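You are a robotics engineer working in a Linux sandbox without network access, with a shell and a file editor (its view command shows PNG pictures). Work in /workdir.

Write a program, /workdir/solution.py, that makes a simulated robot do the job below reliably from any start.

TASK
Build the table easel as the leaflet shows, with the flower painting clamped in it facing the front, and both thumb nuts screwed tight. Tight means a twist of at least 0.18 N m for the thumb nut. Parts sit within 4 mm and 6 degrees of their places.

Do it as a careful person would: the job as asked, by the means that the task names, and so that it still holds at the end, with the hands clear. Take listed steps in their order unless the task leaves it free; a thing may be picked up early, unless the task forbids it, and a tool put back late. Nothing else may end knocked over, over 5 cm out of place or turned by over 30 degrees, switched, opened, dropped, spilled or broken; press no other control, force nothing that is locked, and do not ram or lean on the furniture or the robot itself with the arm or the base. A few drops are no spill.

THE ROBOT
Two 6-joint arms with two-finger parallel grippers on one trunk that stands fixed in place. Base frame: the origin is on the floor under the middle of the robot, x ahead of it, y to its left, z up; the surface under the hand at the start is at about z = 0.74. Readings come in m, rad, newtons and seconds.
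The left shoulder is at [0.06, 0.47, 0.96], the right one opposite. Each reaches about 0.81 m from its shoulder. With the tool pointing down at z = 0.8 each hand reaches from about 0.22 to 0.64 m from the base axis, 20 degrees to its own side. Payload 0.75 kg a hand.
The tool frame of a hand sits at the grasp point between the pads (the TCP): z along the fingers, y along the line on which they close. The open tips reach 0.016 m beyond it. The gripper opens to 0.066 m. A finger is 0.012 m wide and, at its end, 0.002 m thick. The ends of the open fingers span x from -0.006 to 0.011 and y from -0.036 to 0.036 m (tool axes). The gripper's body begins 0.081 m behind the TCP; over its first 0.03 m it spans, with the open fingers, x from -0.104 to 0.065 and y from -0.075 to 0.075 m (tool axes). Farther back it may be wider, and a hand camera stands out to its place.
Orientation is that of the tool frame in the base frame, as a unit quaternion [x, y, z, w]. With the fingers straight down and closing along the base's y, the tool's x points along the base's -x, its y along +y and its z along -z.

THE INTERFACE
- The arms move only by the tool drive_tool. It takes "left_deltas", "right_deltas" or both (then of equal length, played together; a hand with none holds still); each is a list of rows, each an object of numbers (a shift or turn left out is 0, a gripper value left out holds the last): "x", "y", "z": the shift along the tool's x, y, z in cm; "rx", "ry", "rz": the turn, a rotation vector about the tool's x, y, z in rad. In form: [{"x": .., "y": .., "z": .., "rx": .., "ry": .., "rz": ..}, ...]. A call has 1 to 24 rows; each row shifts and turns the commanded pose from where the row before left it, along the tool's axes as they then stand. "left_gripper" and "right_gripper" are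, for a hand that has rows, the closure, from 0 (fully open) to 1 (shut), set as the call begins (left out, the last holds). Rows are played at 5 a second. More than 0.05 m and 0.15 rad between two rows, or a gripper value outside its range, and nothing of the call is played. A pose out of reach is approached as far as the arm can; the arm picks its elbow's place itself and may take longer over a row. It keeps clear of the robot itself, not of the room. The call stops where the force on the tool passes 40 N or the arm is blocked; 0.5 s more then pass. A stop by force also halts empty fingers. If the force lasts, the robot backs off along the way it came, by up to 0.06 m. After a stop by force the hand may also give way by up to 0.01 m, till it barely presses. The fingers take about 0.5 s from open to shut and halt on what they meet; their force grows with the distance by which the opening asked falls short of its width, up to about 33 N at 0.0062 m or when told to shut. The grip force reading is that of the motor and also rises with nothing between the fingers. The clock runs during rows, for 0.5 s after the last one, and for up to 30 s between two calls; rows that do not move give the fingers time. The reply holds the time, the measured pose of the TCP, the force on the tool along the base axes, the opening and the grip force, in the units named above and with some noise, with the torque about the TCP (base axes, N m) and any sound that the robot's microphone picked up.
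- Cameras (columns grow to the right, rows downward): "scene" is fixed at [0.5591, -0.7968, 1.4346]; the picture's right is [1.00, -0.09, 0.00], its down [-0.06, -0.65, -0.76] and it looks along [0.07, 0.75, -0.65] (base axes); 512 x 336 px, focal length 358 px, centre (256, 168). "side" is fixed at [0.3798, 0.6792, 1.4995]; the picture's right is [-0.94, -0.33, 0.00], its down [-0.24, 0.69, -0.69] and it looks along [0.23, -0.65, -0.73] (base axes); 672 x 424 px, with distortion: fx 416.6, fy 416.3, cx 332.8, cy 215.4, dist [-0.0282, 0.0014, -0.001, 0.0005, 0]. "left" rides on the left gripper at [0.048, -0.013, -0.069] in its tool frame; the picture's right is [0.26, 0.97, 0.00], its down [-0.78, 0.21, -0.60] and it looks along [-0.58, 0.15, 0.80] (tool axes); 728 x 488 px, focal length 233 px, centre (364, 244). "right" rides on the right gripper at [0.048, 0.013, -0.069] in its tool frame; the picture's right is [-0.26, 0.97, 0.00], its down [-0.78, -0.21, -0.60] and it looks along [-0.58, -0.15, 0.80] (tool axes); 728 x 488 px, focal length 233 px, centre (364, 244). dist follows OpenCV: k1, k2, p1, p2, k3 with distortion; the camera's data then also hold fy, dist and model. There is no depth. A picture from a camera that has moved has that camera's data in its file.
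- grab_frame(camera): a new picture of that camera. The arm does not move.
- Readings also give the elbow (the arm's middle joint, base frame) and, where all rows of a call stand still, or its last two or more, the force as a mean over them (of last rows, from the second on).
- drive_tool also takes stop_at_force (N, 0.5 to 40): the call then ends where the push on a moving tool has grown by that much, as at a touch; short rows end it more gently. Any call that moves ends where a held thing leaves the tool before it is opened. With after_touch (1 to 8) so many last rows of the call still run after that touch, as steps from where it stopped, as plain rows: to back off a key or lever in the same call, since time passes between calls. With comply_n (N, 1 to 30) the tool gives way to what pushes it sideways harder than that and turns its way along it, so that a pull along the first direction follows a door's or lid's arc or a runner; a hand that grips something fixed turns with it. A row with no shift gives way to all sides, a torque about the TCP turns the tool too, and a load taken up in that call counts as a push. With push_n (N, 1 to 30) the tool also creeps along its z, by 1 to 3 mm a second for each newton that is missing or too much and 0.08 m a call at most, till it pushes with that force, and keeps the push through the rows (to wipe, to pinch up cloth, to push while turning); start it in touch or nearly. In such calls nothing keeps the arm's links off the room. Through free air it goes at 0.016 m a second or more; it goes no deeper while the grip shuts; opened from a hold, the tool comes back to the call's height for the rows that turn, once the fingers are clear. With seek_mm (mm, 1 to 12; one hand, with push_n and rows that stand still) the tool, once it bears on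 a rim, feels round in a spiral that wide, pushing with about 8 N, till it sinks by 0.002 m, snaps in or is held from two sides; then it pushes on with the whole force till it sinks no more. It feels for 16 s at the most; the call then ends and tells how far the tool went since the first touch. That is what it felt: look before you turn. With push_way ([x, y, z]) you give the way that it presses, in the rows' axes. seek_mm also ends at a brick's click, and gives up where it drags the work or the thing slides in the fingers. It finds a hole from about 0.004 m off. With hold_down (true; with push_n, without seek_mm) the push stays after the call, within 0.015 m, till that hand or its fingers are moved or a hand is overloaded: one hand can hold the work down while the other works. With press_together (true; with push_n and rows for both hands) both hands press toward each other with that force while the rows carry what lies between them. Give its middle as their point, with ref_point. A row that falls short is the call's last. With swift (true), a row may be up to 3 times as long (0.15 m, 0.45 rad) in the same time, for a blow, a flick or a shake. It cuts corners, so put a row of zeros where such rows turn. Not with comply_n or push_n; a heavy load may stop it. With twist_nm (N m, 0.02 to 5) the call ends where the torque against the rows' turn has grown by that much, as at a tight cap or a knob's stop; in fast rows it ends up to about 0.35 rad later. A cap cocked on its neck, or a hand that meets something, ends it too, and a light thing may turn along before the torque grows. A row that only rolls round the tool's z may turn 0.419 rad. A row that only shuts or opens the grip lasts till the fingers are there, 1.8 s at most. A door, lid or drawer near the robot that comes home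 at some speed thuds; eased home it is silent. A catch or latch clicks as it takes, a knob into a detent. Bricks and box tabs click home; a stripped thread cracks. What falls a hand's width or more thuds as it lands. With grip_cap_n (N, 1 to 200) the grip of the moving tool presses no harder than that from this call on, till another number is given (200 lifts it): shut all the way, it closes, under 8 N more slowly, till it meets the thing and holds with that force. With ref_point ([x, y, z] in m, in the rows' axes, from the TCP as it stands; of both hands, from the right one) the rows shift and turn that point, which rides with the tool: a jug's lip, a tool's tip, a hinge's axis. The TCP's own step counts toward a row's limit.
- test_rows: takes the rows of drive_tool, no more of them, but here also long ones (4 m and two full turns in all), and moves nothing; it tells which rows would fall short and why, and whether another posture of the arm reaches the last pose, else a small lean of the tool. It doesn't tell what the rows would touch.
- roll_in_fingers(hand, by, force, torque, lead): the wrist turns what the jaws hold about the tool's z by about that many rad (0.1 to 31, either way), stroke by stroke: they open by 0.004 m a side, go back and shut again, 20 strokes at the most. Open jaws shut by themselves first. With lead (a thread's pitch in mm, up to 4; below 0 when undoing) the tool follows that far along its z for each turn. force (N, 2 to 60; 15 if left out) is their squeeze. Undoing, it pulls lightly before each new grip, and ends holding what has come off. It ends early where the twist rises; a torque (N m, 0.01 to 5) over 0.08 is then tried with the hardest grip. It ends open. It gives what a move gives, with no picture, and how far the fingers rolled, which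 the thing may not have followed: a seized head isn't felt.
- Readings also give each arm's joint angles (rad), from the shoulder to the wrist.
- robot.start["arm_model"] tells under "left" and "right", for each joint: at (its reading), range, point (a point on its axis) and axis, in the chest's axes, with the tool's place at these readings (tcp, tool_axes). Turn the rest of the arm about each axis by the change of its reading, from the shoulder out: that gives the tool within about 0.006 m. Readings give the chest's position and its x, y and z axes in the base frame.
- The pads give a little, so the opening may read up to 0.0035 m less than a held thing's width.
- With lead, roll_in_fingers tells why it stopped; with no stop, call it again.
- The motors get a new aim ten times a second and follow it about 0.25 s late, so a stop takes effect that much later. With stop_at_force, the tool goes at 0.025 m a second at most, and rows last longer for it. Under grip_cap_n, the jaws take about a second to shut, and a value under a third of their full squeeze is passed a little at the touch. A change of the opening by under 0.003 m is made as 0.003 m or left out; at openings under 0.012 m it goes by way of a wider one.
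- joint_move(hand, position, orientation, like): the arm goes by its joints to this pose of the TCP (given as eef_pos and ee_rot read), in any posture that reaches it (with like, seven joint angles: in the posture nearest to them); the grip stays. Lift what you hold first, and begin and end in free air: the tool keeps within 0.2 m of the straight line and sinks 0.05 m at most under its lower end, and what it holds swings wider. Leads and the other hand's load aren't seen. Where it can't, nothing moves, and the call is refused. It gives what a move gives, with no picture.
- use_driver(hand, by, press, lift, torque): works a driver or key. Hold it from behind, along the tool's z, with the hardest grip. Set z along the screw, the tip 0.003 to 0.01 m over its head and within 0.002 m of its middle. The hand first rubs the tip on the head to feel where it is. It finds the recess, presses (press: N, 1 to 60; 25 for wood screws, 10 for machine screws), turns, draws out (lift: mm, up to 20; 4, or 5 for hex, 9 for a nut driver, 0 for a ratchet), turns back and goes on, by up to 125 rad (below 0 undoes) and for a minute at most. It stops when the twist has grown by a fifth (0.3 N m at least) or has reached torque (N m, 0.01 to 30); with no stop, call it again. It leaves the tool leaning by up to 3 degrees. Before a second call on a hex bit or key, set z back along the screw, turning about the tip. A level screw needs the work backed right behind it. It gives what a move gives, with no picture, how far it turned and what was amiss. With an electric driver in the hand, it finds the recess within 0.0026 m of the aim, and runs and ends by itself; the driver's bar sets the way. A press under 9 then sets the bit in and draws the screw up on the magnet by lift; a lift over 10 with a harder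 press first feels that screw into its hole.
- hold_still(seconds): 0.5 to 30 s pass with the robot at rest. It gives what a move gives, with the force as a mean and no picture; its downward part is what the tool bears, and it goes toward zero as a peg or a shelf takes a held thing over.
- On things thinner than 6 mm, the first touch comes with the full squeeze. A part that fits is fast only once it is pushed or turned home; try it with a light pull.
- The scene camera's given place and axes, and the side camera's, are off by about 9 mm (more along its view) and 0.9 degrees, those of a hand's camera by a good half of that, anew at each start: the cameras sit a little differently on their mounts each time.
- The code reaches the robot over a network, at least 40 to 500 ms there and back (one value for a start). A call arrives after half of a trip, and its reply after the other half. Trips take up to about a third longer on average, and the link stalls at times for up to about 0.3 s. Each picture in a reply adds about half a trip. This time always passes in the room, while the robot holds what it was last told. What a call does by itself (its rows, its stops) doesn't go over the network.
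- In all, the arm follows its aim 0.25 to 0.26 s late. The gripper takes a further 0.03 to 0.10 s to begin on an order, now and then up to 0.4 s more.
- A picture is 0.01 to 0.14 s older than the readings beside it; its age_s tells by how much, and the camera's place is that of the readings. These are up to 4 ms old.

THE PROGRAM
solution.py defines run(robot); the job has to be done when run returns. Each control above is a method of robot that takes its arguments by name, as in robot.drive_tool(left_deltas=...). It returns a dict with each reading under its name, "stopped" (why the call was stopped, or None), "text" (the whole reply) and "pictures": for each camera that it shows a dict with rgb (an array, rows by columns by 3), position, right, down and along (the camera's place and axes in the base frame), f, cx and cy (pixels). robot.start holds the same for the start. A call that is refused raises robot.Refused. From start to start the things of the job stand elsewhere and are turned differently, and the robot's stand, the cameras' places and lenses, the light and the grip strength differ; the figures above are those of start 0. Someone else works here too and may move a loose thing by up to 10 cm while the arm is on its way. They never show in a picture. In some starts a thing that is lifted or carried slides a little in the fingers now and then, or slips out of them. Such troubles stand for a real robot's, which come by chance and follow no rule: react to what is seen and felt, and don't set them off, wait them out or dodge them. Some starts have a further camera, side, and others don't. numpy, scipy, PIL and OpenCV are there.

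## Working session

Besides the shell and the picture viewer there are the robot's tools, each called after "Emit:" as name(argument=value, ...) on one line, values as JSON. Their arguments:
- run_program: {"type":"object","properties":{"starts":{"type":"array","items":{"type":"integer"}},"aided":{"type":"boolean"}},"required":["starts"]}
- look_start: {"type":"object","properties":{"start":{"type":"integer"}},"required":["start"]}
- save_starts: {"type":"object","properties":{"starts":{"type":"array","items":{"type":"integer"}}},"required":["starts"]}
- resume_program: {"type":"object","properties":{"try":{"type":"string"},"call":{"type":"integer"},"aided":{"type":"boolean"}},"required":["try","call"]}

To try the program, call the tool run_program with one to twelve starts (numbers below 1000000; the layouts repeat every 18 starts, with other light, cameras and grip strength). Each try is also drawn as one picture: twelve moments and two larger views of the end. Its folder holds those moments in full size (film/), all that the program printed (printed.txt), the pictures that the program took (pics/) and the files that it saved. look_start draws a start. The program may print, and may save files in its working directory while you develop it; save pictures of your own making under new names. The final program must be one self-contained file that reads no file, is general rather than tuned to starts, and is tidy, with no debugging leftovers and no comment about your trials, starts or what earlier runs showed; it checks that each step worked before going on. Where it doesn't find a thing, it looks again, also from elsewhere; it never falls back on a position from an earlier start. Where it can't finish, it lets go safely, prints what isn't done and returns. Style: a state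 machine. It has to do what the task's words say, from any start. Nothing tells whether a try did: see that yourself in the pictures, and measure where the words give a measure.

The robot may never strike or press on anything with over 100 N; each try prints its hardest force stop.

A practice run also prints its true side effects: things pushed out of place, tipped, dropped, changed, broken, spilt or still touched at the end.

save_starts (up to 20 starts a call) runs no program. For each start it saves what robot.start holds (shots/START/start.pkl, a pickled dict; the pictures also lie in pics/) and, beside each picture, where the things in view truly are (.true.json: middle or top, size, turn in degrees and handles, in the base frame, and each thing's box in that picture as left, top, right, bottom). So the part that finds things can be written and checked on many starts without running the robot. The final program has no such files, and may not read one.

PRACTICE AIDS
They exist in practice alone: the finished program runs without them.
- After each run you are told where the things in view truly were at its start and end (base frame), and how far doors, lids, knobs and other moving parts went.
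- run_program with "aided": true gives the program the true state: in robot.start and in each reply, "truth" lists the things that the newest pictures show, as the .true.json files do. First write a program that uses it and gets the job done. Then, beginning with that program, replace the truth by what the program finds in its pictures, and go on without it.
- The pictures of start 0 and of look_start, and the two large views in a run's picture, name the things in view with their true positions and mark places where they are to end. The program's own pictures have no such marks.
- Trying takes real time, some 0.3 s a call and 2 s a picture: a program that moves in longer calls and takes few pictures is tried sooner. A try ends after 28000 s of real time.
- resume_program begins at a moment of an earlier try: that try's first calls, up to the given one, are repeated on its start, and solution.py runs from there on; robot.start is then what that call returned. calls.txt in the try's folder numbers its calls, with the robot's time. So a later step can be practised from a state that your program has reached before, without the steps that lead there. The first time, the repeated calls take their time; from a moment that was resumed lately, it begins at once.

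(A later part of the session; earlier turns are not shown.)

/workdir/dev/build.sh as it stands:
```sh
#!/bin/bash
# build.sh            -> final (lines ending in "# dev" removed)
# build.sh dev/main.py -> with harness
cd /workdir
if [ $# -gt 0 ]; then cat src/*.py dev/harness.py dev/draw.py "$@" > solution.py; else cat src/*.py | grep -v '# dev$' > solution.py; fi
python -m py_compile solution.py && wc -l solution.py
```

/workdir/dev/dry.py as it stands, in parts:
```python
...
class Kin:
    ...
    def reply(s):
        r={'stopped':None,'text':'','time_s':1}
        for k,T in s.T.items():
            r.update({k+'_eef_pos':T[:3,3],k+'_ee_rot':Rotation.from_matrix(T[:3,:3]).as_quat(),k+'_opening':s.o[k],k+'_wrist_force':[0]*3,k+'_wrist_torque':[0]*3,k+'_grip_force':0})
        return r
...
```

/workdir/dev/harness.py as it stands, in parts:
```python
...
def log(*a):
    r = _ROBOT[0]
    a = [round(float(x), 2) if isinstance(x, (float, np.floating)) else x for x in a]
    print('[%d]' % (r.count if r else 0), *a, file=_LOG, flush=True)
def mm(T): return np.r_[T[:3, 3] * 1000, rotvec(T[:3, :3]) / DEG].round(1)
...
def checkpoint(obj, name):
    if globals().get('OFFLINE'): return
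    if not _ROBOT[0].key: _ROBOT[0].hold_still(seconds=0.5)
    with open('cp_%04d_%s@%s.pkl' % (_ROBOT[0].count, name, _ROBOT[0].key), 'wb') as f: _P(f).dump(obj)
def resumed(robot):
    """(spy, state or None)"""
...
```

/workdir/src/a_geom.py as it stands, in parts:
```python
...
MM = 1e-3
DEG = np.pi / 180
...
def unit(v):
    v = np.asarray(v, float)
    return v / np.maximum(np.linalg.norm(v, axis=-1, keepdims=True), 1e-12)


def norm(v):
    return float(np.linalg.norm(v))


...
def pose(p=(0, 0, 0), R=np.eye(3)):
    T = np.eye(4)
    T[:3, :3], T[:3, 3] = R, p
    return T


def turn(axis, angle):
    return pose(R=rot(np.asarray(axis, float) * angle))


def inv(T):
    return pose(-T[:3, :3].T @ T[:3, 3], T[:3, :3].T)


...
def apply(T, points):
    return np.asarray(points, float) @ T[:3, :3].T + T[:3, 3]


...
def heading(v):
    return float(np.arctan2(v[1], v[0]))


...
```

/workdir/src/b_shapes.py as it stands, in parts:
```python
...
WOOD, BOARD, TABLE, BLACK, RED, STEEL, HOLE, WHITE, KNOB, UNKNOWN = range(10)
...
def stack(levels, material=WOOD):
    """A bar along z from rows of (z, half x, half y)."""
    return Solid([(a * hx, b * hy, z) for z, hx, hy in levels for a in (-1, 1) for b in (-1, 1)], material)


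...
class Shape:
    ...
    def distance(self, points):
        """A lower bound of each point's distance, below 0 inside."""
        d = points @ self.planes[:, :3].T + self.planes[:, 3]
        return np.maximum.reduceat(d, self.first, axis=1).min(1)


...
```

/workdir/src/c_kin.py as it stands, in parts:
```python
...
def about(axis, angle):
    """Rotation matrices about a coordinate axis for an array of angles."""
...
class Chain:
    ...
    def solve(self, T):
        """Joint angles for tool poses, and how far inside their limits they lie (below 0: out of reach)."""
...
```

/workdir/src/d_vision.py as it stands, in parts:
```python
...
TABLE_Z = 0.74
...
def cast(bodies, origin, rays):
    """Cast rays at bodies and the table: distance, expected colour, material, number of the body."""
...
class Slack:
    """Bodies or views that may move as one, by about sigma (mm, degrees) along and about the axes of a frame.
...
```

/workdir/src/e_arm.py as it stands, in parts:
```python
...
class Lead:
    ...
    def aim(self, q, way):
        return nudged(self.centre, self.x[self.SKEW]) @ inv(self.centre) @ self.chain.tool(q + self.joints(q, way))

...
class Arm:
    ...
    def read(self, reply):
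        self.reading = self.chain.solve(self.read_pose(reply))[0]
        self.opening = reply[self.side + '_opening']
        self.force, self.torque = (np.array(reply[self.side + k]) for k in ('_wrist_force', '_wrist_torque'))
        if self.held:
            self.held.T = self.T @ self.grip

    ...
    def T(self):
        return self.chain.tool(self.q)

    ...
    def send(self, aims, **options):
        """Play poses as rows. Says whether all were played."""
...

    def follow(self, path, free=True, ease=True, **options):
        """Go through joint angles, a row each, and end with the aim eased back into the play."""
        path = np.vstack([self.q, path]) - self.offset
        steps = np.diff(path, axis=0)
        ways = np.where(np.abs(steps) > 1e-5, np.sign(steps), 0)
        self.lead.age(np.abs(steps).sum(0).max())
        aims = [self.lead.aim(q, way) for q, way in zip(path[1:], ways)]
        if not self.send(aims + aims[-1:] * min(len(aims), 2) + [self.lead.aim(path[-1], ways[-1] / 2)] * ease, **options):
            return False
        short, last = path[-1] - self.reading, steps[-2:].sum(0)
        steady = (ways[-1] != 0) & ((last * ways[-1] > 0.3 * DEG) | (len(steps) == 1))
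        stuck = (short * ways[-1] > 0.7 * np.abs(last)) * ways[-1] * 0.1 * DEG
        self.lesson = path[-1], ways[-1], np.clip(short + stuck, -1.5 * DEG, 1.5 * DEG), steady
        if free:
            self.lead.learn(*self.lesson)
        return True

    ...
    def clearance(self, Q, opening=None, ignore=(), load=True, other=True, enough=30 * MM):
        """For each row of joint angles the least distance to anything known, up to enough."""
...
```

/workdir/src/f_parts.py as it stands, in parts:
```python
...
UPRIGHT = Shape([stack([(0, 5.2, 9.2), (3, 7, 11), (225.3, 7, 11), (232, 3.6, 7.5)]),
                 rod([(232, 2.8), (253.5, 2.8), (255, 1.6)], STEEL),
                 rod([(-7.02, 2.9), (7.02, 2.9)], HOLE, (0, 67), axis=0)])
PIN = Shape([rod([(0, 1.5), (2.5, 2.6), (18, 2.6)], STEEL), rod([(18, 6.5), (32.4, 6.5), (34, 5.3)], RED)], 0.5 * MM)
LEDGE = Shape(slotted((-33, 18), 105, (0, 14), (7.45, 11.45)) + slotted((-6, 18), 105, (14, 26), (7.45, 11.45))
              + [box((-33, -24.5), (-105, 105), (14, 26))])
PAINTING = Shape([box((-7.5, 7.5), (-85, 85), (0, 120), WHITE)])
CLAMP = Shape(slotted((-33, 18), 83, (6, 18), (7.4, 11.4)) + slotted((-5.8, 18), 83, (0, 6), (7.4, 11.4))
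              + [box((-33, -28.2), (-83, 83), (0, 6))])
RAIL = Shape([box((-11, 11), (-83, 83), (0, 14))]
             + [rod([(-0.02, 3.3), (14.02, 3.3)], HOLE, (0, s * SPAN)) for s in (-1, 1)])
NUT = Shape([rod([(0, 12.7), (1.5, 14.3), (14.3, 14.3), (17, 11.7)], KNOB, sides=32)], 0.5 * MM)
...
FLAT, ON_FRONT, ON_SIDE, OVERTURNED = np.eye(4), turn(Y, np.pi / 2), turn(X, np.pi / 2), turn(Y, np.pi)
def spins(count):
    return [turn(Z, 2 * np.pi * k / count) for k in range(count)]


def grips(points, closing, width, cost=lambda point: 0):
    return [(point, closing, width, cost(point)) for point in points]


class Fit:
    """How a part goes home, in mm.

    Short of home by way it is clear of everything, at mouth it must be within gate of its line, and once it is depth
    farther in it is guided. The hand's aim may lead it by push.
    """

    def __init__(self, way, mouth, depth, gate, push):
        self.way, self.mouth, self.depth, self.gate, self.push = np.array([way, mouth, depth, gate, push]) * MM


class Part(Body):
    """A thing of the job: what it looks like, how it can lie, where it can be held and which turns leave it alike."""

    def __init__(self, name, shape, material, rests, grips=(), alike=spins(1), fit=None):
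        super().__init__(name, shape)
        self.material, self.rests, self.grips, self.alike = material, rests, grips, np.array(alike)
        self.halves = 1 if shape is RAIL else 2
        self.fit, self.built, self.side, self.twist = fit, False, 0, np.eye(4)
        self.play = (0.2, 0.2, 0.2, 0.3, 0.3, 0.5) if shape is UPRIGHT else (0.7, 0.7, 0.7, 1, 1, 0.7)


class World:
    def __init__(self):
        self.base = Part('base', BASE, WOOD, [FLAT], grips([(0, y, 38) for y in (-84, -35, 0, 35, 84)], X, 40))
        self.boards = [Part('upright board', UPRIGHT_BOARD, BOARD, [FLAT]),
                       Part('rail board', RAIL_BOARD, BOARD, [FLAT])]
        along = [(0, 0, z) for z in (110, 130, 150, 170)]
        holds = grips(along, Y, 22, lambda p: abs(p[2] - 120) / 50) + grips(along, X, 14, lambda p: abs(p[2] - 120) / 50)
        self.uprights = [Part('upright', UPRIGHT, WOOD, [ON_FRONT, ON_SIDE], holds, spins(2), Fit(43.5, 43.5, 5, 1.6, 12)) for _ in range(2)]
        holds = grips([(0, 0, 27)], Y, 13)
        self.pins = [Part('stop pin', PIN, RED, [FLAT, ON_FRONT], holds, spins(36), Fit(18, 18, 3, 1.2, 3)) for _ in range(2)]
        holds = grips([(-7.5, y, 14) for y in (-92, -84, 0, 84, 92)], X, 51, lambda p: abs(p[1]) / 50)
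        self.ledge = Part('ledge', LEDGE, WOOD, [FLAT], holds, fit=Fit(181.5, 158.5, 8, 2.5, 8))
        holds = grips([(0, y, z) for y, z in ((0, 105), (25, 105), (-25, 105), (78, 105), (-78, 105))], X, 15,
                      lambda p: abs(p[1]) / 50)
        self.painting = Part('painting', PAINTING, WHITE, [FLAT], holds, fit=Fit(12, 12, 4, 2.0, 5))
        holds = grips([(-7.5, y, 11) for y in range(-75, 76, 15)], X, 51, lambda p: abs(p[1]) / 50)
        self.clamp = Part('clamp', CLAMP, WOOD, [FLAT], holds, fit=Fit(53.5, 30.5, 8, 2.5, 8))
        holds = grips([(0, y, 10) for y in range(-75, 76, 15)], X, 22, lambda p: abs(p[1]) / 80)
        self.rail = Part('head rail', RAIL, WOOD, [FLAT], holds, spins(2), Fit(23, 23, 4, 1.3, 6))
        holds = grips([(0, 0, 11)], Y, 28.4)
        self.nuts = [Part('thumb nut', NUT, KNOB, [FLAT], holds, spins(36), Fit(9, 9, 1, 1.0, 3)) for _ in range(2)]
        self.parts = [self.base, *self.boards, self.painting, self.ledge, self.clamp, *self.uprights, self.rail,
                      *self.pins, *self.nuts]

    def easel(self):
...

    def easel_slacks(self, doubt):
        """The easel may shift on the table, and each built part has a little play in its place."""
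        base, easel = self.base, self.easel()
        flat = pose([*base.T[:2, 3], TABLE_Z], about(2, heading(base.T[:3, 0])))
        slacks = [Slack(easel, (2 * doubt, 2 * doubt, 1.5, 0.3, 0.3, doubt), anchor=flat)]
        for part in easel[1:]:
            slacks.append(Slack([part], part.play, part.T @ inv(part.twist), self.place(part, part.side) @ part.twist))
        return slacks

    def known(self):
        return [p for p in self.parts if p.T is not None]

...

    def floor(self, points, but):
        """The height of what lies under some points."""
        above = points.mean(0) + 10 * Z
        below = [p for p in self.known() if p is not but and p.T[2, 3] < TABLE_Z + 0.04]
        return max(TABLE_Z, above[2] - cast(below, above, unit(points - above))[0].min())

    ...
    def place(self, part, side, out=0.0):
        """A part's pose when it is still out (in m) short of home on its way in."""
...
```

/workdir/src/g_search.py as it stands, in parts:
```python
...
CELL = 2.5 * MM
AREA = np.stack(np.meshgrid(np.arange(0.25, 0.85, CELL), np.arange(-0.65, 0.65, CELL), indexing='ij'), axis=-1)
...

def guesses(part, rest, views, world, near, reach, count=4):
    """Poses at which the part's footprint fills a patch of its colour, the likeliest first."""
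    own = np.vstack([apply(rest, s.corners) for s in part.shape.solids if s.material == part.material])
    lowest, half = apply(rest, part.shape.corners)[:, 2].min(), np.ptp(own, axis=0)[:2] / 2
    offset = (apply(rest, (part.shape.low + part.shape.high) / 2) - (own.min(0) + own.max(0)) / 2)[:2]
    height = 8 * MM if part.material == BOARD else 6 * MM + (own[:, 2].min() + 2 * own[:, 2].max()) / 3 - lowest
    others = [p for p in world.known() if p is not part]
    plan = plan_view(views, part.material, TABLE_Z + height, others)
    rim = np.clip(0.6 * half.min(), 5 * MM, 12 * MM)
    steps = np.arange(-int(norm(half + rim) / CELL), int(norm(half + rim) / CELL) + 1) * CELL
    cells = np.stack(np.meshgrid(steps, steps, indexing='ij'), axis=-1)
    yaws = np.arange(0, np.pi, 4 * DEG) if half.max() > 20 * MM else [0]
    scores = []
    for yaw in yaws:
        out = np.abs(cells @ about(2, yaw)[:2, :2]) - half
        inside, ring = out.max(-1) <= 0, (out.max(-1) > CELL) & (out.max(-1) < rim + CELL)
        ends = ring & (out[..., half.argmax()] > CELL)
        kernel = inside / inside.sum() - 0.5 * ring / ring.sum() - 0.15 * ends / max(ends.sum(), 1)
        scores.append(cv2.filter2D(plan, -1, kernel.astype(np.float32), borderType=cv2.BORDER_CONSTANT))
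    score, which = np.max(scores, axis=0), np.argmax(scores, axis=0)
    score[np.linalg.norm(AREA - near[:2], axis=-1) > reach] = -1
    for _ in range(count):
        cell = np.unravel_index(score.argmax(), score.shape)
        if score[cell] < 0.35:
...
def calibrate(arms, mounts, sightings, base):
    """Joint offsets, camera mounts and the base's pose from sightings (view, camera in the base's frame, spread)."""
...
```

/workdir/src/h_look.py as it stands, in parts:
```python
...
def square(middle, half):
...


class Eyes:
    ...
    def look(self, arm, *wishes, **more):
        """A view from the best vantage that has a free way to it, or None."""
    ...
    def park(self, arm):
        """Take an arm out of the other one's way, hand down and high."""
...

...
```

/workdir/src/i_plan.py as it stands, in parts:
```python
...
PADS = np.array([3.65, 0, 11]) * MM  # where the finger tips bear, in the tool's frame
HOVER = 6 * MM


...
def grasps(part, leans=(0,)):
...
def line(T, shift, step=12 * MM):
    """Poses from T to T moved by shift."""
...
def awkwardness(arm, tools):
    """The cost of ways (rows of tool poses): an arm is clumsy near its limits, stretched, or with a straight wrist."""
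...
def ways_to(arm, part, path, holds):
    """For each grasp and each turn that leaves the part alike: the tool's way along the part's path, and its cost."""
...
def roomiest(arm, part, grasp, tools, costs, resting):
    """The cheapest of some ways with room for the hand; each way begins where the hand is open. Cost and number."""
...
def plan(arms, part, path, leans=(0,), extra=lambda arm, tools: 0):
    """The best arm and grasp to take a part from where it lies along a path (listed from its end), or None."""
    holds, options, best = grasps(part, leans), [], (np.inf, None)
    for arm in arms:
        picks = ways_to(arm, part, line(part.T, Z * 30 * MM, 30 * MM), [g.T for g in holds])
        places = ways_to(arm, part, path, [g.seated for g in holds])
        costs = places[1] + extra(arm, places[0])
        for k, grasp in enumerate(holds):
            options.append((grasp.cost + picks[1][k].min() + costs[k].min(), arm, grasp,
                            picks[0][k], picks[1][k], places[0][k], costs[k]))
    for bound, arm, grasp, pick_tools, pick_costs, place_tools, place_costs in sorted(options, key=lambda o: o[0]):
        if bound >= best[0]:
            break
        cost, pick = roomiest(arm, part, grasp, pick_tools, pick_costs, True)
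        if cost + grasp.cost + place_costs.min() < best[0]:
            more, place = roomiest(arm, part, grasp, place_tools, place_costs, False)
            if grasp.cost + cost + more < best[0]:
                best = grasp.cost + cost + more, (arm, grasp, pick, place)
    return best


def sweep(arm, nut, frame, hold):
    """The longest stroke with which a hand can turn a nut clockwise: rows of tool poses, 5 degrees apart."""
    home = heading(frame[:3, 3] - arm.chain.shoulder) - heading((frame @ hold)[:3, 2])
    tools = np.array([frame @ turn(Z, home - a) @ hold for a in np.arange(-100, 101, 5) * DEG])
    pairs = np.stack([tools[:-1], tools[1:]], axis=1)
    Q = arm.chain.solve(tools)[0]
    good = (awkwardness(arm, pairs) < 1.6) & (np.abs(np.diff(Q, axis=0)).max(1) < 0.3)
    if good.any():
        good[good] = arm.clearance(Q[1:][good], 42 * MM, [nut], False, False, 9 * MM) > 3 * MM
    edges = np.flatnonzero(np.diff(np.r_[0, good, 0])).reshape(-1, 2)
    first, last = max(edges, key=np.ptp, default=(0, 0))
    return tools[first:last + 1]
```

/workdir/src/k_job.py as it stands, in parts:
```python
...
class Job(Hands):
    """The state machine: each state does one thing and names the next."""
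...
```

View /workdir/v/a.png

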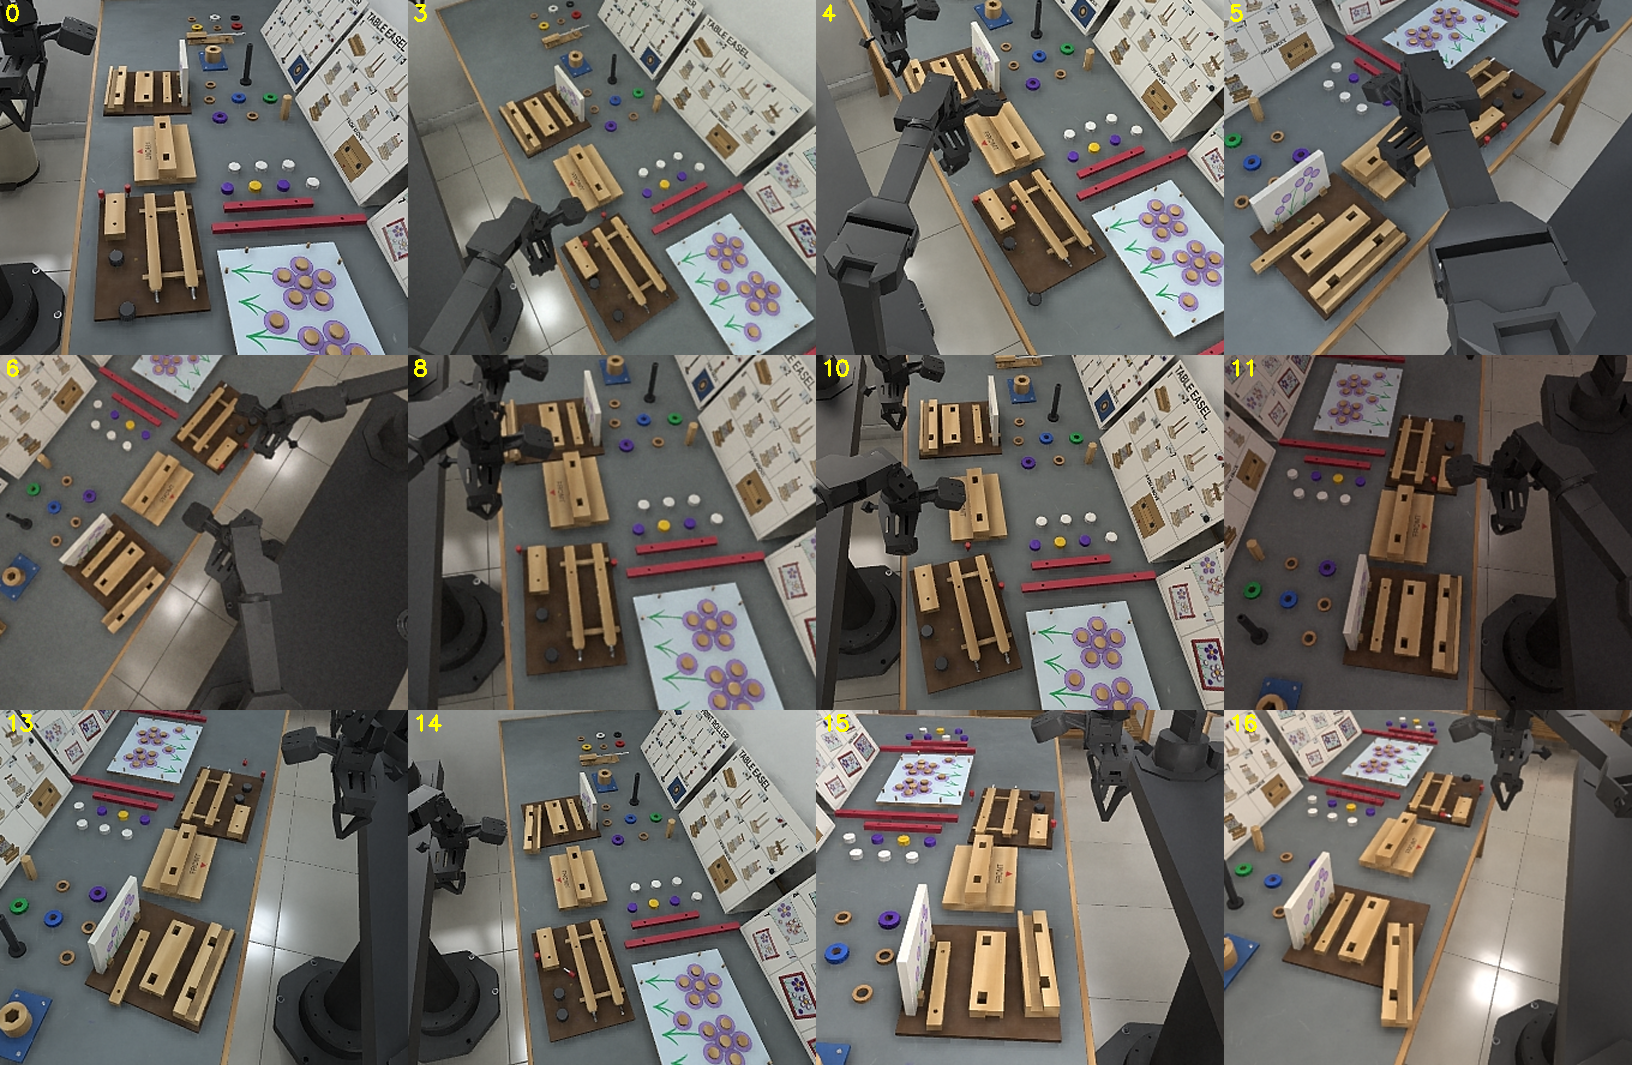

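```bash
cd /workdir; cp -r src src_old1; python - <<'E'
def sub(f,a,b):
    s=open(f).read(); assert s.count(a)==1,(f,a,s.count(a)); open(f,'w').write(s.replace(a,b))
# ---- parts
f='src/f_parts.py'
sub(f,'''    farther in it is guided. The hand's aim may lead it by push.
    """

    def __init__(self, way, mouth, depth, gate, push):
        self.way, self.mouth, self.depth, self.gate, self.push = np.array([way, mouth, depth, gate, push]) * MM
''','''    farther in it is guided. The hand's aim may lead it by push. It cannot be pushed farther than to seat.
    """

    def __init__(self, way, mouth, depth, gate, push, seat=0):
        self.way, self.mouth, self.depth, self.gate, self.push = np.array([way, mouth, depth, gate, push]) * MM
        self.seat = seat * MM
''')
sub(f,'''    """A thing of the job: what it looks like, how it can lie, where it can be held and which turns leave it alike."""
''','''    """A thing of the job: what it looks like, how it can lie, where it can be held and which turns leave it alike.

    Once built it sits on a side of the easel, still out from home, and twisted by one of those turns.
    """
''')
sub(f,"self.fit, self.built, self.side, self.twist = fit, False, 0, np.eye(4)","self.fit, self.built, self.side, self.out, self.twist = fit, False, 0, 0.0, np.eye(4)")
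s=open(f).read()
a=s.index("        along = [(0, 0, z) for z in (110"); b=s.index("        self.parts = [self.base")
s=s[:a]+'''        holds = [hold for closing, width in ((Y, 22), (X, 14))
                 for hold in grips([(0, 0, z) for z in (110, 130, 150, 170)], closing, width, 120, 2)]
        self.uprights = [Part('upright', UPRIGHT, WOOD, [ON_FRONT, ON_SIDE], holds, spins(2), Fit(43.5, 43.5, 5, 1.6, 12))
                         for _ in range(2)]
        self.pins = [Part('stop pin', PIN, RED, [ON_FRONT, FLAT, OVERTURNED], grips([(0, 0, 27)], Y, 13), spins(36),
                          Fit(18, 18, 3, 1.2, 3)) for _ in range(2)]
        holds = grips([(-7.5, y, 14) for y in (-92, -84, 0, 84, 92)], X, 51)
        self.ledge = Part('ledge', LEDGE, WOOD, [FLAT], holds, fit=Fit(181.5, 158.5, 8, 2.5, 8))
        holds = grips([(0, y, 105) for y in (0, 25, -25, 78, -78)], X, 15)
        self.painting = Part('painting', PAINTING, WHITE, [FLAT], holds, fit=Fit(12, 12, 4, 2.0, 5))
        holds = grips([(-7.5, y, 11) for y in range(-75, 76, 15)], X, 51)
        self.clamp = Part('clamp', CLAMP, WOOD, [FLAT], holds, fit=Fit(53.5, 30.5, 8, 2.5, 8))
        holds = grips([(0, y, 10) for y in range(-75, 76, 15)], X, 22)
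        self.rail = Part('head rail', RAIL, WOOD, [FLAT], holds, spins(2), Fit(23, 23, 4, 1.3, 6))
        self.nuts = [Part('thumb nut', NUT, KNOB, [FLAT, OVERTURNED, ON_FRONT], grips([(0, 0, 11)], Y, 28.4), spins(36),
                          Fit(9, 9, 1, 1.2, 3, seat=6.2)) for _ in range(2)]
'''+s[b:]
s=s.replace('''def grips(points, closing, width, cost=lambda point: 0):
    return [(point, closing, width, cost(point)) for point in points]
''','''def grips(points, closing, width, middle=0, axis=1):
    """Places for the fingers; one is the poorer the farther it lies from the middle of the part's long axis."""
    return [(point, closing, width, abs(point[axis] - middle) / 60) for point in points]
''')
s=s.replace('''    def easel_slacks(self, doubt):
        """The easel may shift on the table, and each built part has a little play in its place."""''','''    def rebuild(self):
        """Put the built parts where the base's pose says."""
        for part in sorted(self.easel()[1:], key=lambda p: p not in self.uprights):
            part.T = None if self.base.T is None else self.place(part, part.side, part.out) @ part.twist

    def easel_slacks(self, doubt, unsure=None):
        """The easel may shift on the table, and each built part has a little play in its place."""''')
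s=s.replace('''            slacks.append(Slack([part], part.play, part.T @ inv(part.twist), self.place(part, part.side) @ part.twist))
''','''            play = (1.5, 1.5, 5, 2, 2, 2) if part is unsure else part.play
            home = self.place(part, part.side, part.out) @ part.twist
            slacks.append(Slack([part], play, part.T @ inv(part.twist), home))
''')
s=s.replace('''    def floor(self, points, but):''','''    def room(self, part, T):
        """The least distance from a part at pose T to the other things."""
        return min((min(p.shape.distance(apply(inv(p.T) @ T, part.shape.hull)).min(),
                        part.shape.distance(apply(inv(T) @ p.T, p.shape.hull)).min())
                    for p in self.known() if p is not part and not p.built), default=1.0)

    def floor(self, points, but):''')
open(f,'w').write(s)
# ---- arm
f='src/e_arm.py'
sub(f,"        self.opening = reply[self.side + '_opening']\n","        self.time, self.opening = reply['time_s'], reply[self.side + '_opening']\n")
sub(f,'''    def follow(self, path, free=True, ease=True, **options):
        """Go through joint angles, a row each, and end with the aim eased back into the play."""''','''    def follow(self, path, free=True, ease=True, wait=0, **options):
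        """After some rows' wait, go through joint angles, a row each, and end with the aim eased back into the play."""''')
sub(f,'''        aims = [self.lead.aim(q, way) for q, way in zip(path[1:], ways)]
        if not self.send(aims + aims[-1:] * min(len(aims), 2) + [self.lead.aim(path[-1], ways[-1] / 2)] * ease, **options):
            return False''','''        aims = [self.lead.aim(q, way) for q, way in zip(path[1:], ways)]
        aims += aims[-1:] * min(len(aims), 2) + [self.lead.aim(path[-1], ways[-1] / 2)] * ease
        if not self.send([self.aim] * wait + aims, **options):
            return False''')
# ---- search
f='src/g_search.py'
sub(f,"    height = 8 * MM if part.material == BOARD else 6 * MM + (own[:, 2].min() + 2 * own[:, 2].max()) / 3 - lowest\n",
"    height = 6 * MM + max((own[:, 2].min() + 2 * own[:, 2].max()) / 3, own[:, 2].max() - 10 * MM) - lowest\n    height = 8 * MM if part.material == BOARD else height\n")
# ---- plan
f='src/i_plan.py'
s=open(f).read()
a=s.index("def sweep(arm, nut")
s=s[:a]+'''def resting_places(world, part, dice):
    """Poses at which the part would lie level and free, on the boards or on the table between them."""
    walls = ConvexHull(world.worktop).equations
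    inside = (AREA @ walls[:, :2].T + walls[:, 2]).max(-1) < 0
    eye = np.r_[world.worktop.mean(0), 30]
    rays = unit(np.c_[AREA[inside], np.full(inside.sum(), TABLE_Z)] - eye)
    heights = np.zeros(inside.shape, np.float32)
    others = [p for p in world.known() if p is not part]
    heights[inside] = np.maximum(eye[2] + rays[:, 2] * cast(others, eye, rays)[0], TABLE_Z)
    corners = apply(part.rests[0], part.shape.corners)
    foot, half = np.r_[(corners.min(0) + corners.max(0))[:2] / 2, corners[:, 2].min()], np.ptp(corners, axis=0)[:2] / 2
    places = []
    for yaw in heading(world.home[:3, 0]) + np.arange(0, 360, 7.5) * DEG:
        out = footprint(half, yaw, 8 * MM).max(-1)
        core = footprint(np.minimum(half, 0.7 * half.max() + 8 * MM), yaw, 8 * MM).max(-1)
        top = cv2.dilate(heights, (out < 7 * MM).astype(np.uint8))
        bottom = cv2.erode(heights, (core < 4 * MM).astype(np.uint8))
        cells = np.argwhere((top - bottom < 2.5 * MM) & (np.abs(top - TABLE_Z) < 12 * MM))
        for i, j in dice.permutation(cells)[:12]:
            spot = np.r_[AREA[i, j], (top[i, j] + bottom[i, j]) / 2]
            places.append(pose(spot, about(2, yaw)) @ pose(-foot) @ part.rests[0])
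    return np.array(places).reshape(-1, 4, 4)


def costs_at(places, arm, part, grasp):
    tools = places[:, None] @ part.alike @ grasp.T
    return awkwardness(arm, np.stack([tools, tools + pose(Z * LIFT) - np.eye(4)], axis=2)).min(1)


def linking_costs(places, arms, part, path, resting):
    """For each resting place, about what it costs to move the part between there and a path with one grasp."""
    holds, least = grasps(part), np.full(len(places), np.inf)
    for arm in arms:
        tools, costs = ways_to(arm, part, path, [g.T for g in holds])
        order = [k for k in np.argsort(costs.min(1)) if costs[k].min() < np.inf]
        for k in order[::len(order) // 120 + 1]:
            cost = holds[k].cost + roomiest(arm, part, holds[k], tools[k], costs[k], resting)[0]
            if cost < np.inf:
                least = np.minimum(least, cost + costs_at(places, arm, part, holds[k]))
    return least


def sweep(arm, nut, hold):
    """The longest stroke with which a hand can turn a nut clockwise: tool poses in the nut's frame."""
    middle = heading(nut.T[:3, 3] - arm.chain.shoulder) - heading((nut.T @ hold)[:3, 2])
    stroke = np.array([turn(Z, middle - a) @ hold for a in np.arange(-16, 17) * NOTCH])
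    tools = nut.T @ stroke
    Q = arm.chain.solve(tools)[0]
    good = awkwardness(arm, np.stack([tools[:-1], tools[1:]], axis=1)) < 2
    good &= np.abs(np.diff(Q, axis=0)).max(1) < 0.4
    if good.any():
        good[good] = arm.clearance(Q[1:][good], 42 * MM, [nut], False, False, 9 * MM) > 2.5 * MM
    first, last = max(np.flatnonzero(np.diff(np.r_[0, good, 0])).reshape(-1, 2), key=np.ptp, default=(0, 0))
    return stroke[first:last + 1]


def pokes():
    """Poses of a shut hand whose tip bears low on a pin's head under the ledge, in the upright's frame."""
    ahead = np.column_stack([-Z, Y, X])
    return [pose(np.array([-23, 0, 66]) * MM, about(2, yaw * DEG) @ about(1, pitch * DEG) @ ahead)
            @ pose(np.array([1.2, -1.5 * np.sign(yaw), -16]) * MM) for yaw in range(-45, 46, 9) for pitch in (2, 5, 9)]
'''
s=s.replace("HOVER = 6 * MM\n","HOVER, LIFT, NOTCH = 6 * MM, 30 * MM, 7.5 * DEG\n")
s=s.replace("line(part.T, Z * 30 * MM, 30 * MM)","line(part.T, Z * LIFT, LIFT)")
s=s.replace("holds, options, best = grasps(part, leans), [], (np.inf, None)","holds, options, best = grasps(part, leans), [], (np.inf, None)")
open(f,'w').write(s)
f='src/g_search.py'
sub(f,'''    steps = np.arange(-int(norm(half + rim) / CELL), int(norm(half + rim) / CELL) + 1) * CELL
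    cells = np.stack(np.meshgrid(steps, steps, indexing='ij'), axis=-1)
''','')
sub(f,"        out = np.abs(cells @ about(2, yaw)[:2, :2]) - half\n","        out = footprint(half, yaw, rim)\n")
sub(f,'''def guesses(part''','''def footprint(half, yaw, rim):
    """For the cells about a turned rectangle's middle, how far each lies beyond its sides."""
    steps = np.arange(-int(norm(half + rim) / CELL), int(norm(half + rim) / CELL) + 1) * CELL
    return np.abs(np.stack(np.meshgrid(steps, steps, indexing='ij'), axis=-1) @ about(2, yaw)[:2, :2]) - half


def guesses(part''')
E
cat > dev/e7.py <<'E'
def run(robot):
    robot, job = resumed(robot); job = Job(robot); world = job.world
    views = job.calibrate()
    for arm in job.arms:
        side = np.sign(arm.chain.shoulder[1])
        spot = square(world.base.T[:3, 3] + [-0.04, 0.28 * side, 0], 0.13)
        for toward in ([-0.35, 0.45 * side, 1], [-0.35, -0.35 * side, 1], [-0.7, 0, 1]):
            views.append(job.look(arm, spot, 0.3, toward, 0.2, floor=TABLE_Z + 0.17))
        job.park(arm)
    job.seen = [v for v in views if v]
    for v in job.seen: v.__dict__.pop('image', None)
    log(len(job.seen), mm(world.base.T), job.left.time)
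    checkpoint(job, 'seen')
E
dev/build.sh dev/e7.py; df -h /workdir | tail -1; du -sh runs
```

```text
1857 solution.py
/dev/vda        252G  5.2G   76G   7% /
3.6G	runs
```

Emit:
run_program(starts=[1,3,4,5,6,8,11,13,16])

```text
start 1: the program ran to its end; ended at 175 s after 59 calls; force stops 0; side effects: none; picture: runs/037_start1/film.png
truly, at the start (base frame, m): easel upright middle [0.556, -0.3, 0.763], turned -176.0 degrees; stop pin middle [0.501, -0.166, 0.765], turned -100.0 degrees; easel upright middle [0.619, -0.296, 0.763], turned -176.0 degrees; stop pin middle [0.458, -0.159, 0.757], turned 137.0 degrees; easel ledge middle [0.47, 0.279, 0.761], turned -88.0 degrees; flower painting middle [0.666, 0.285, 0.808], turned -88.0 degrees; canvas clamp middle [0.551, 0.281, 0.757], turned -88.0 degrees; head rail middle [0.617, 0.283, 0.755], turned -88.0 degrees; thumb nut middle [0.494, -0.31, 0.756], turned -108.0 degrees; thumb nut middle [0.498, -0.427, 0.756], turned 2.0 degrees; upright board middle [0.548, -0.3, 0.754], turned -86.0 degrees; easel base middle [0.594, -0.005, 0.765], turned -90.0 degrees; violet bottle cap middle [0.731, -0.134, 0.746], turned -21.0 degrees
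truly, at the end (base frame, m): easel upright middle [0.556, -0.3, 0.763], turned -176.0 degrees; stop pin middle [0.501, -0.166, 0.765], turned -100.0 degrees; easel upright middle [0.619, -0.296, 0.763], turned -176.0 degrees; stop pin middle [0.458, -0.159, 0.757], turned 137.0 degrees; easel ledge middle [0.47, 0.279, 0.761], turned -88.0 degrees; flower painting middle [0.666, 0.285, 0.808], turned -88.0 degrees; canvas clamp middle [0.551, 0.281, 0.757], turned -88.0 degrees; head rail middle [0.617, 0.283, 0.755], turned -88.0 degrees; thumb nut middle [0.494, -0.31, 0.756], turned -108.0 degrees; thumb nut middle [0.498, -0.427, 0.756], turned 2.0 degrees; upright board middle [0.548, -0.3, 0.754], turned -86.0 degrees; rail board middle [0.561, 0.282, 0.754], turned -88.0 degrees

start 3: the program ran to its end; ended at 190 s after 62 calls; force stops 0; side effects: none; picture: runs/037_start3/film.png
truly, at the start (base frame, m): easel upright middle [0.541, -0.294, 0.763], turned -176.0 degrees; stop pin middle [0.486, -0.194, 0.767], turned -117.0 degrees; easel upright middle [0.605, -0.29, 0.763], turned -176.0 degrees; stop pin middle [0.575, -0.14, 0.757], turned 136.0 degrees; easel ledge middle [0.482, 0.268, 0.761], turned -86.0 degrees; flower painting middle [0.678, 0.281, 0.808], turned -86.0 degrees; canvas clamp middle [0.563, 0.274, 0.757], turned -86.0 degrees; head rail middle [0.629, 0.278, 0.755], turned -86.0 degrees; thumb nut middle [0.462, -0.294, 0.756], turned 151.0 degrees; thumb nut middle [0.477, -0.391, 0.756], turned 94.0 degrees; upright board middle [0.533, -0.294, 0.754], turned -86.0 degrees; easel base middle [0.594, -0.005, 0.765], turned -90.0 degrees
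truly, at the end (base frame, m): easel upright middle [0.541, -0.294, 0.763], turned -176.0 degrees; stop pin middle [0.486, -0.194, 0.767], turned -117.0 degrees; easel upright middle [0.605, -0.29, 0.763], turned -176.0 degrees; stop pin middle [0.575, -0.14, 0.757], turned 136.0 degrees; easel ledge middle [0.482, 0.268, 0.761], turned -86.0 degrees; flower painting middle [0.678, 0.281, 0.808], turned -86.0 degrees; canvas clamp middle [0.563, 0.274, 0.757], turned -86.0 degrees; head rail middle [0.629, 0.278, 0.755], turned -86.0 degrees; thumb nut middle [0.462, -0.294, 0.756], turned 151.0 degrees; thumb nut middle [0.477, -0.391, 0.756], turned 94.0 degrees; upright board middle [0.533, -0.294, 0.754], turned -86.0 degrees; rail board middle [0.574, 0.274, 0.754], turned -86.0 degrees

start 4: the program ran to its end; ended at 189 s after 62 calls; force stops 0; side effects: none; picture: runs/037_start4/film.png
truly, at the start (base frame, m): easel upright middle [0.507, -0.223, 0.763], turned -177.0 degrees; stop pin middle [0.397, -0.106, 0.765], turned 139.0 degrees; easel upright middle [0.571, -0.22, 0.763], turned -177.0 degrees; stop pin middle [0.466, -0.168, 0.765], turned 30.0 degrees; easel ledge middle [0.412, 0.295, 0.761], turned -93.0 degrees; flower painting middle [0.608, 0.284, 0.808], turned -93.0 degrees; canvas clamp middle [0.493, 0.291, 0.757], turned -93.0 degrees; head rail middle [0.559, 0.287, 0.755], turned -93.0 degrees; thumb nut middle [0.419, -0.237, 0.756], turned -135.0 degrees; thumb nut middle [0.409, -0.378, 0.754], turned 119.0 degrees; upright board middle [0.499, -0.223, 0.754], turned -87.0 degrees; easel base middle [0.544, 0.045, 0.765], turned -90.0 degrees; rail board middle [0.503, 0.29, 0.754], turned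 -93.0 degrees
truly, at the end (base frame, m): easel upright middle [0.507, -0.223, 0.763], turned -177.0 degrees; stop pin middle [0.397, -0.106, 0.765], turned 139.0 degrees; easel upright middle [0.571, -0.22, 0.763], turned -177.0 degrees; stop pin middle [0.466, -0.168, 0.765], turned 30.0 degrees; easel ledge middle [0.412, 0.295, 0.761], turned -93.0 degrees; flower painting middle [0.608, 0.284, 0.808], turned -93.0 degrees; canvas clamp middle [0.493, 0.291, 0.757], turned -93.0 degrees; head rail middle [0.559, 0.287, 0.755], turned -93.0 degrees; thumb nut middle [0.419, -0.237, 0.756], turned -135.0 degrees; thumb nut middle [0.409, -0.378, 0.754], turned 119.0 degrees; rail board middle [0.503, 0.29, 0.754], turned -93.0 degrees; upright board middle [0.499, -0.223, 0.754], turned -87.0 degrees; cork ring middle [0.709, 0.355, 0.744], turned 90.0 degrees

start 5: the program ran to its end; ended at 200 s after 61 calls; force stops 0; side effects: none; picture: runs/037_start5/film.png
truly, at the start (base frame, m): easel upright middle [0.505, -0.213, 0.763], turned 175.0 degrees; stop pin middle [0.397, -0.146, 0.757], turned 74.0 degrees; easel upright middle [0.569, -0.218, 0.763], turned 175.0 degrees; stop pin middle [0.402, -0.083, 0.757], turned 121.0 degrees; easel ledge middle [0.409, 0.34, 0.761], turned -92.0 degrees; flower painting middle [0.605, 0.331, 0.808], turned -92.0 degrees; canvas clamp middle [0.49, 0.336, 0.757], turned -92.0 degrees; head rail middle [0.55, 0.401, 0.755], turned -95.0 degrees; thumb nut middle [0.454, -0.208, 0.756], turned 157.0 degrees; thumb nut middle [0.435, -0.277, 0.756], turned 10.0 degrees; rail board middle [0.501, 0.336, 0.754], turned -92.0 degrees; easel base middle [0.544, 0.095, 0.765], turned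 -90.0 degrees; upright board middle [0.497, -0.212, 0.754], turned -95.0 degrees; violet print cap middle [0.709, 0.235, 0.746], turned -90.0 degrees
truly, at the end (base frame, m): easel upright middle [0.505, -0.213, 0.763], turned 175.0 degrees; stop pin middle [0.397, -0.146, 0.757], turned 74.0 degrees; easel upright middle [0.569, -0.218, 0.763], turned 175.0 degrees; stop pin middle [0.402, -0.083, 0.757], turned 121.0 degrees; easel ledge middle [0.409, 0.34, 0.761], turned -92.0 degrees; flower painting middle [0.605, 0.331, 0.808], turned -92.0 degrees; canvas clamp middle [0.49, 0.336, 0.757], turned -92.0 degrees; head rail middle [0.55, 0.401, 0.755], turned -95.0 degrees; thumb nut middle [0.454, -0.208, 0.756], turned 157.0 degrees; thumb nut middle [0.435, -0.277, 0.756], turned 10.0 degrees; rail board middle [0.501, 0.336, 0.754], turned -92.0 degrees; upright board middle [0.497, -0.212, 0.754], turned -95.0 degrees; cork ring middle [0.709, 0.405, 0.744], turned 90.0 degrees; easel base middle [0.544, 0.095, 0.765], turned -90.0 degrees

start 6: the program ran to its end; ended at 192 s after 62 calls; force stops 0; side effects: none; picture: runs/037_start6/film.png
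truly, at the start (base frame, m): easel upright middle [0.552, -0.25, 0.763], turned 175.0 degrees; stop pin middle [0.465, -0.121, 0.766], turned 158.0 degrees; easel upright middle [0.616, -0.255, 0.763], turned 175.0 degrees; stop pin middle [0.436, -0.226, 0.757], turned 144.0 degrees; easel ledge middle [0.461, 0.364, 0.761], turned 80.0 degrees; flower painting middle [0.661, 0.3, 0.808], turned -97.0 degrees; canvas clamp middle [0.547, 0.314, 0.757], turned -97.0 degrees; head rail middle [0.613, 0.306, 0.755], turned -97.0 degrees; thumb nut middle [0.481, -0.268, 0.756], turned 85.0 degrees; thumb nut middle [0.462, -0.318, 0.756], turned 160.0 degrees; upright board middle [0.544, -0.248, 0.754], turned -95.0 degrees; easel base middle [0.594, 0.045, 0.765], turned -90.0 degrees; violet bottle cap middle [0.731, -0.084, 0.746], turned -21.0 degrees; rail board middle [0.558, 0.313, 0.754], turned -97.0 degrees
truly, at the end (base frame, m): easel upright middle [0.552, -0.25, 0.763], turned 175.0 degrees; stop pin middle [0.465, -0.121, 0.766], turned 158.0 degrees; easel upright middle [0.616, -0.255, 0.763], turned 175.0 degrees; stop pin middle [0.436, -0.226, 0.757], turned 144.0 degrees; easel ledge middle [0.461, 0.364, 0.761], turned 80.0 degrees; flower painting middle [0.661, 0.3, 0.808], turned -97.0 degrees; canvas clamp middle [0.547, 0.314, 0.757], turned -97.0 degrees; head rail middle [0.613, 0.306, 0.755], turned -97.0 degrees; thumb nut middle [0.481, -0.268, 0.756], turned 85.0 degrees; thumb nut middle [0.462, -0.318, 0.756], turned 160.0 degrees; rail board middle [0.558, 0.313, 0.754], turned -97.0 degrees; upright board middle [0.544, -0.248, 0.754], turned -95.0 degrees

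start 8: the program ran to its end; ended at 189 s after 61 calls; force stops 0; side effects: none; picture: runs/037_start8/film.png
truly, at the start (base frame, m): easel upright middle [0.453, -0.244, 0.763], turned 178.0 degrees; stop pin middle [0.345, -0.107, 0.757], turned 118.0 degrees; easel upright middle [0.517, -0.247, 0.763], turned 178.0 degrees; stop pin middle [0.553, -0.173, 0.757], turned 151.0 degrees; easel ledge middle [0.341, 0.279, 0.759], turned 90.0 degrees; flower painting middle [0.577, 0.28, 0.808], turned -89.0 degrees; canvas clamp middle [0.462, 0.279, 0.757], turned -89.0 degrees; head rail middle [0.528, 0.28, 0.755], turned -89.0 degrees; thumb nut middle [0.382, -0.266, 0.756], turned 88.0 degrees; thumb nut middle [0.392, -0.351, 0.756], turned 60.0 degrees; easel base middle [0.494, 0.045, 0.765], turned -90.0 degrees; upright board middle [0.445, -0.243, 0.754], turned -92.0 degrees; rail board middle [0.472, 0.279, 0.754], turned -89.0 degrees; violet print cap middle [0.659, 0.185, 0.746], turned -90.0 degrees; white bottle cap middle [0.659, -0.019, 0.746], turned 77.0 degrees; violet bottle cap middle [0.631, -0.084, 0.746], turned -21.0 degrees
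truly, at the end (base frame, m): easel upright middle [0.453, -0.244, 0.763], turned 178.0 degrees; stop pin middle [0.345, -0.107, 0.757], turned 118.0 degrees; easel upright middle [0.517, -0.247, 0.763], turned 178.0 degrees; stop pin middle [0.553, -0.173, 0.757], turned 151.0 degrees; easel ledge middle [0.341, 0.279, 0.759], turned 90.0 degrees; flower painting middle [0.577, 0.28, 0.808], turned -89.0 degrees; canvas clamp middle [0.462, 0.279, 0.757], turned -89.0 degrees; head rail middle [0.528, 0.28, 0.755], turned -89.0 degrees; thumb nut middle [0.382, -0.266, 0.756], turned 88.0 degrees; thumb nut middle [0.392, -0.351, 0.756], turned 60.0 degrees; rail board middle [0.472, 0.279, 0.754], turned -89.0 degrees; upright board middle [0.445, -0.243, 0.754], turned -92.0 degrees; cork ring middle [0.659, 0.355, 0.744], turned 90.0 degrees; cork ring middle [0.644, 0.275, 0.744], turned 90.0 degrees; peg picture board middle [0.694, -0.415, 0.754], turned -90.0 degrees

start 11: the program ran to its end; ended at 185 s after 59 calls; force stops 0; side effects: none; picture: runs/037_start11/film.png
truly, at the start (base frame, m): easel upright middle [0.516, -0.319, 0.763], turned 178.0 degrees; stop pin middle [0.399, -0.281, 0.757], turned -124.0 degrees; easel upright middle [0.58, -0.321, 0.763], turned 178.0 degrees; stop pin middle [0.48, -0.196, 0.765], turned 159.0 degrees; easel ledge middle [0.413, 0.18, 0.761], turned -89.0 degrees; flower painting middle [0.609, 0.182, 0.808], turned -89.0 degrees; canvas clamp middle [0.494, 0.181, 0.757], turned -89.0 degrees; head rail middle [0.561, 0.182, 0.755], turned -89.0 degrees; thumb nut middle [0.446, -0.341, 0.756], turned 88.0 degrees; thumb nut middle [0.427, -0.462, 0.754], turned 134.0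 degrees; easel base middle [0.544, -0.055, 0.765], turned -90.0 degrees; rail board middle [0.505, 0.181, 0.754], turned -89.0 degrees; upright board middle [0.508, -0.318, 0.754], turned -92.0 degrees; violet print cap middle [0.709, 0.085, 0.746], turned -90.0 degrees; cork ring middle [0.694, 0.175, 0.744], turned 90.0 degrees; violet bottle cap middle [0.681, -0.184, 0.746], turned -21.0 degrees
truly, at the end (base frame, m): easel upright middle [0.516, -0.319, 0.763], turned 178.0 degrees; stop pin middle [0.399, -0.281, 0.757], turned -124.0 degrees; easel upright middle [0.58, -0.321, 0.763], turned 178.0 degrees; stop pin middle [0.48, -0.196, 0.765], turned 159.0 degrees; easel ledge middle [0.413, 0.18, 0.761], turned -89.0 degrees; flower painting middle [0.609, 0.182, 0.808], turned -89.0 degrees; canvas clamp middle [0.494, 0.181, 0.757], turned -89.0 degrees; head rail middle [0.561, 0.182, 0.755], turned -89.0 degrees; thumb nut middle [0.446, -0.341, 0.756], turned 88.0 degrees; thumb nut middle [0.427, -0.462, 0.754], turned 134.0 degrees; upright board middle [0.508, -0.318, 0.754], turned -92.0 degrees; rail board middle [0.505, 0.181, 0.754], turned -89.0 degrees

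start 13: the program ran to its end; ended at 200 s after 62 calls; force stops 0; side effects: none; picture: runs/037_start13/film.png
truly, at the start (base frame, m): easel upright middle [0.551, -0.219, 0.763], turned 178.0 degrees; stop pin middle [0.444, -0.34, 0.765], turned 129.0 degrees; easel upright middle [0.615, -0.222, 0.763], turned 178.0 degrees; stop pin middle [0.507, -0.426, 0.746], turned 1.0 degrees; easel ledge middle [0.474, 0.314, 0.761], turned -98.0 degrees; flower painting middle [0.668, 0.287, 0.808], turned -98.0 degrees; canvas clamp middle [0.555, 0.303, 0.757], turned -98.0 degrees; head rail middle [0.623, 0.342, 0.755], turned 87.0 degrees; thumb nut middle [0.495, -0.229, 0.756], turned 105.0 degrees; thumb nut middle [0.481, -0.284, 0.756], turned -33.0 degrees; upright board middle [0.543, -0.219, 0.754], turned -92.0 degrees; easel base middle [0.594, 0.045, 0.765], turned -90.0 degrees; rail board middle [0.565, 0.302, 0.754], turned -98.0 degrees
truly, at the end (base frame, m): easel upright middle [0.551, -0.219, 0.763], turned 178.0 degrees; stop pin middle [0.444, -0.34, 0.765], turned 129.0 degrees; easel upright middle [0.615, -0.222, 0.763], turned 178.0 degrees; stop pin middle [0.507, -0.426, 0.746], turned 1.0 degrees; easel ledge middle [0.474, 0.314, 0.761], turned -98.0 degrees; flower painting middle [0.668, 0.287, 0.808], turned -98.0 degrees; canvas clamp middle [0.555, 0.303, 0.757], turned -98.0 degrees; head rail middle [0.623, 0.342, 0.755], turned 87.0 degrees; thumb nut middle [0.495, -0.229, 0.756], turned 105.0 degrees; thumb nut middle [0.481, -0.284, 0.756], turned -33.0 degrees; rail board middle [0.565, 0.302, 0.754], turned -98.0 degrees; upright board middle [0.543, -0.219, 0.754], turned -92.0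 degrees

start 16: the program ran to its end; ended at 187 s after 62 calls; force stops 0; side effects: none; picture: runs/037_start16/film.png
truly, at the start (base frame, m): easel upright middle [0.554, -0.351, 0.763], turned -177.0 degrees; stop pin middle [0.515, -0.235, 0.755], turned -90.0 degrees; easel upright middle [0.618, -0.347, 0.763], turned -177.0 degrees; stop pin middle [0.446, -0.409, 0.757], turned 127.0 degrees; easel ledge middle [0.46, 0.316, 0.761], turned -72.0 degrees; flower painting middle [0.675, 0.248, 0.808], turned -87.0 degrees; canvas clamp middle [0.56, 0.241, 0.757], turned -87.0 degrees; head rail middle [0.626, 0.245, 0.755], turned -87.0 degrees; thumb nut middle [0.482, -0.352, 0.756], turned 73.0 degrees; thumb nut middle [0.508, -0.473, 0.756], turned -125.0 degrees; upright board middle [0.546, -0.351, 0.754], turned -87.0 degrees; easel base middle [0.594, -0.055, 0.765], turned -90.0 degrees; rail board middle [0.57, 0.242, 0.754], turned -87.0 degrees
truly, at the end (base frame, m): easel upright middle [0.554, -0.351, 0.763], turned -177.0 degrees; stop pin middle [0.515, -0.235, 0.755], turned -90.0 degrees; easel upright middle [0.618, -0.347, 0.763], turned -177.0 degrees; stop pin middle [0.446, -0.409, 0.757], turned 127.0 degrees; easel ledge middle [0.46, 0.316, 0.761], turned -72.0 degrees; flower painting middle [0.675, 0.248, 0.808], turned -87.0 degrees; canvas clamp middle [0.56, 0.241, 0.757], turned -87.0 degrees; head rail middle [0.626, 0.245, 0.755], turned -87.0 degrees; thumb nut middle [0.482, -0.352, 0.756], turned 73.0 degrees; thumb nut middle [0.508, -0.473, 0.756], turned -125.0 degrees; upright board middle [0.546, -0.351, 0.754], turned -87.0 degrees; rail board middle [0.57, 0.242, 0.754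], turned -87.0 degrees
```

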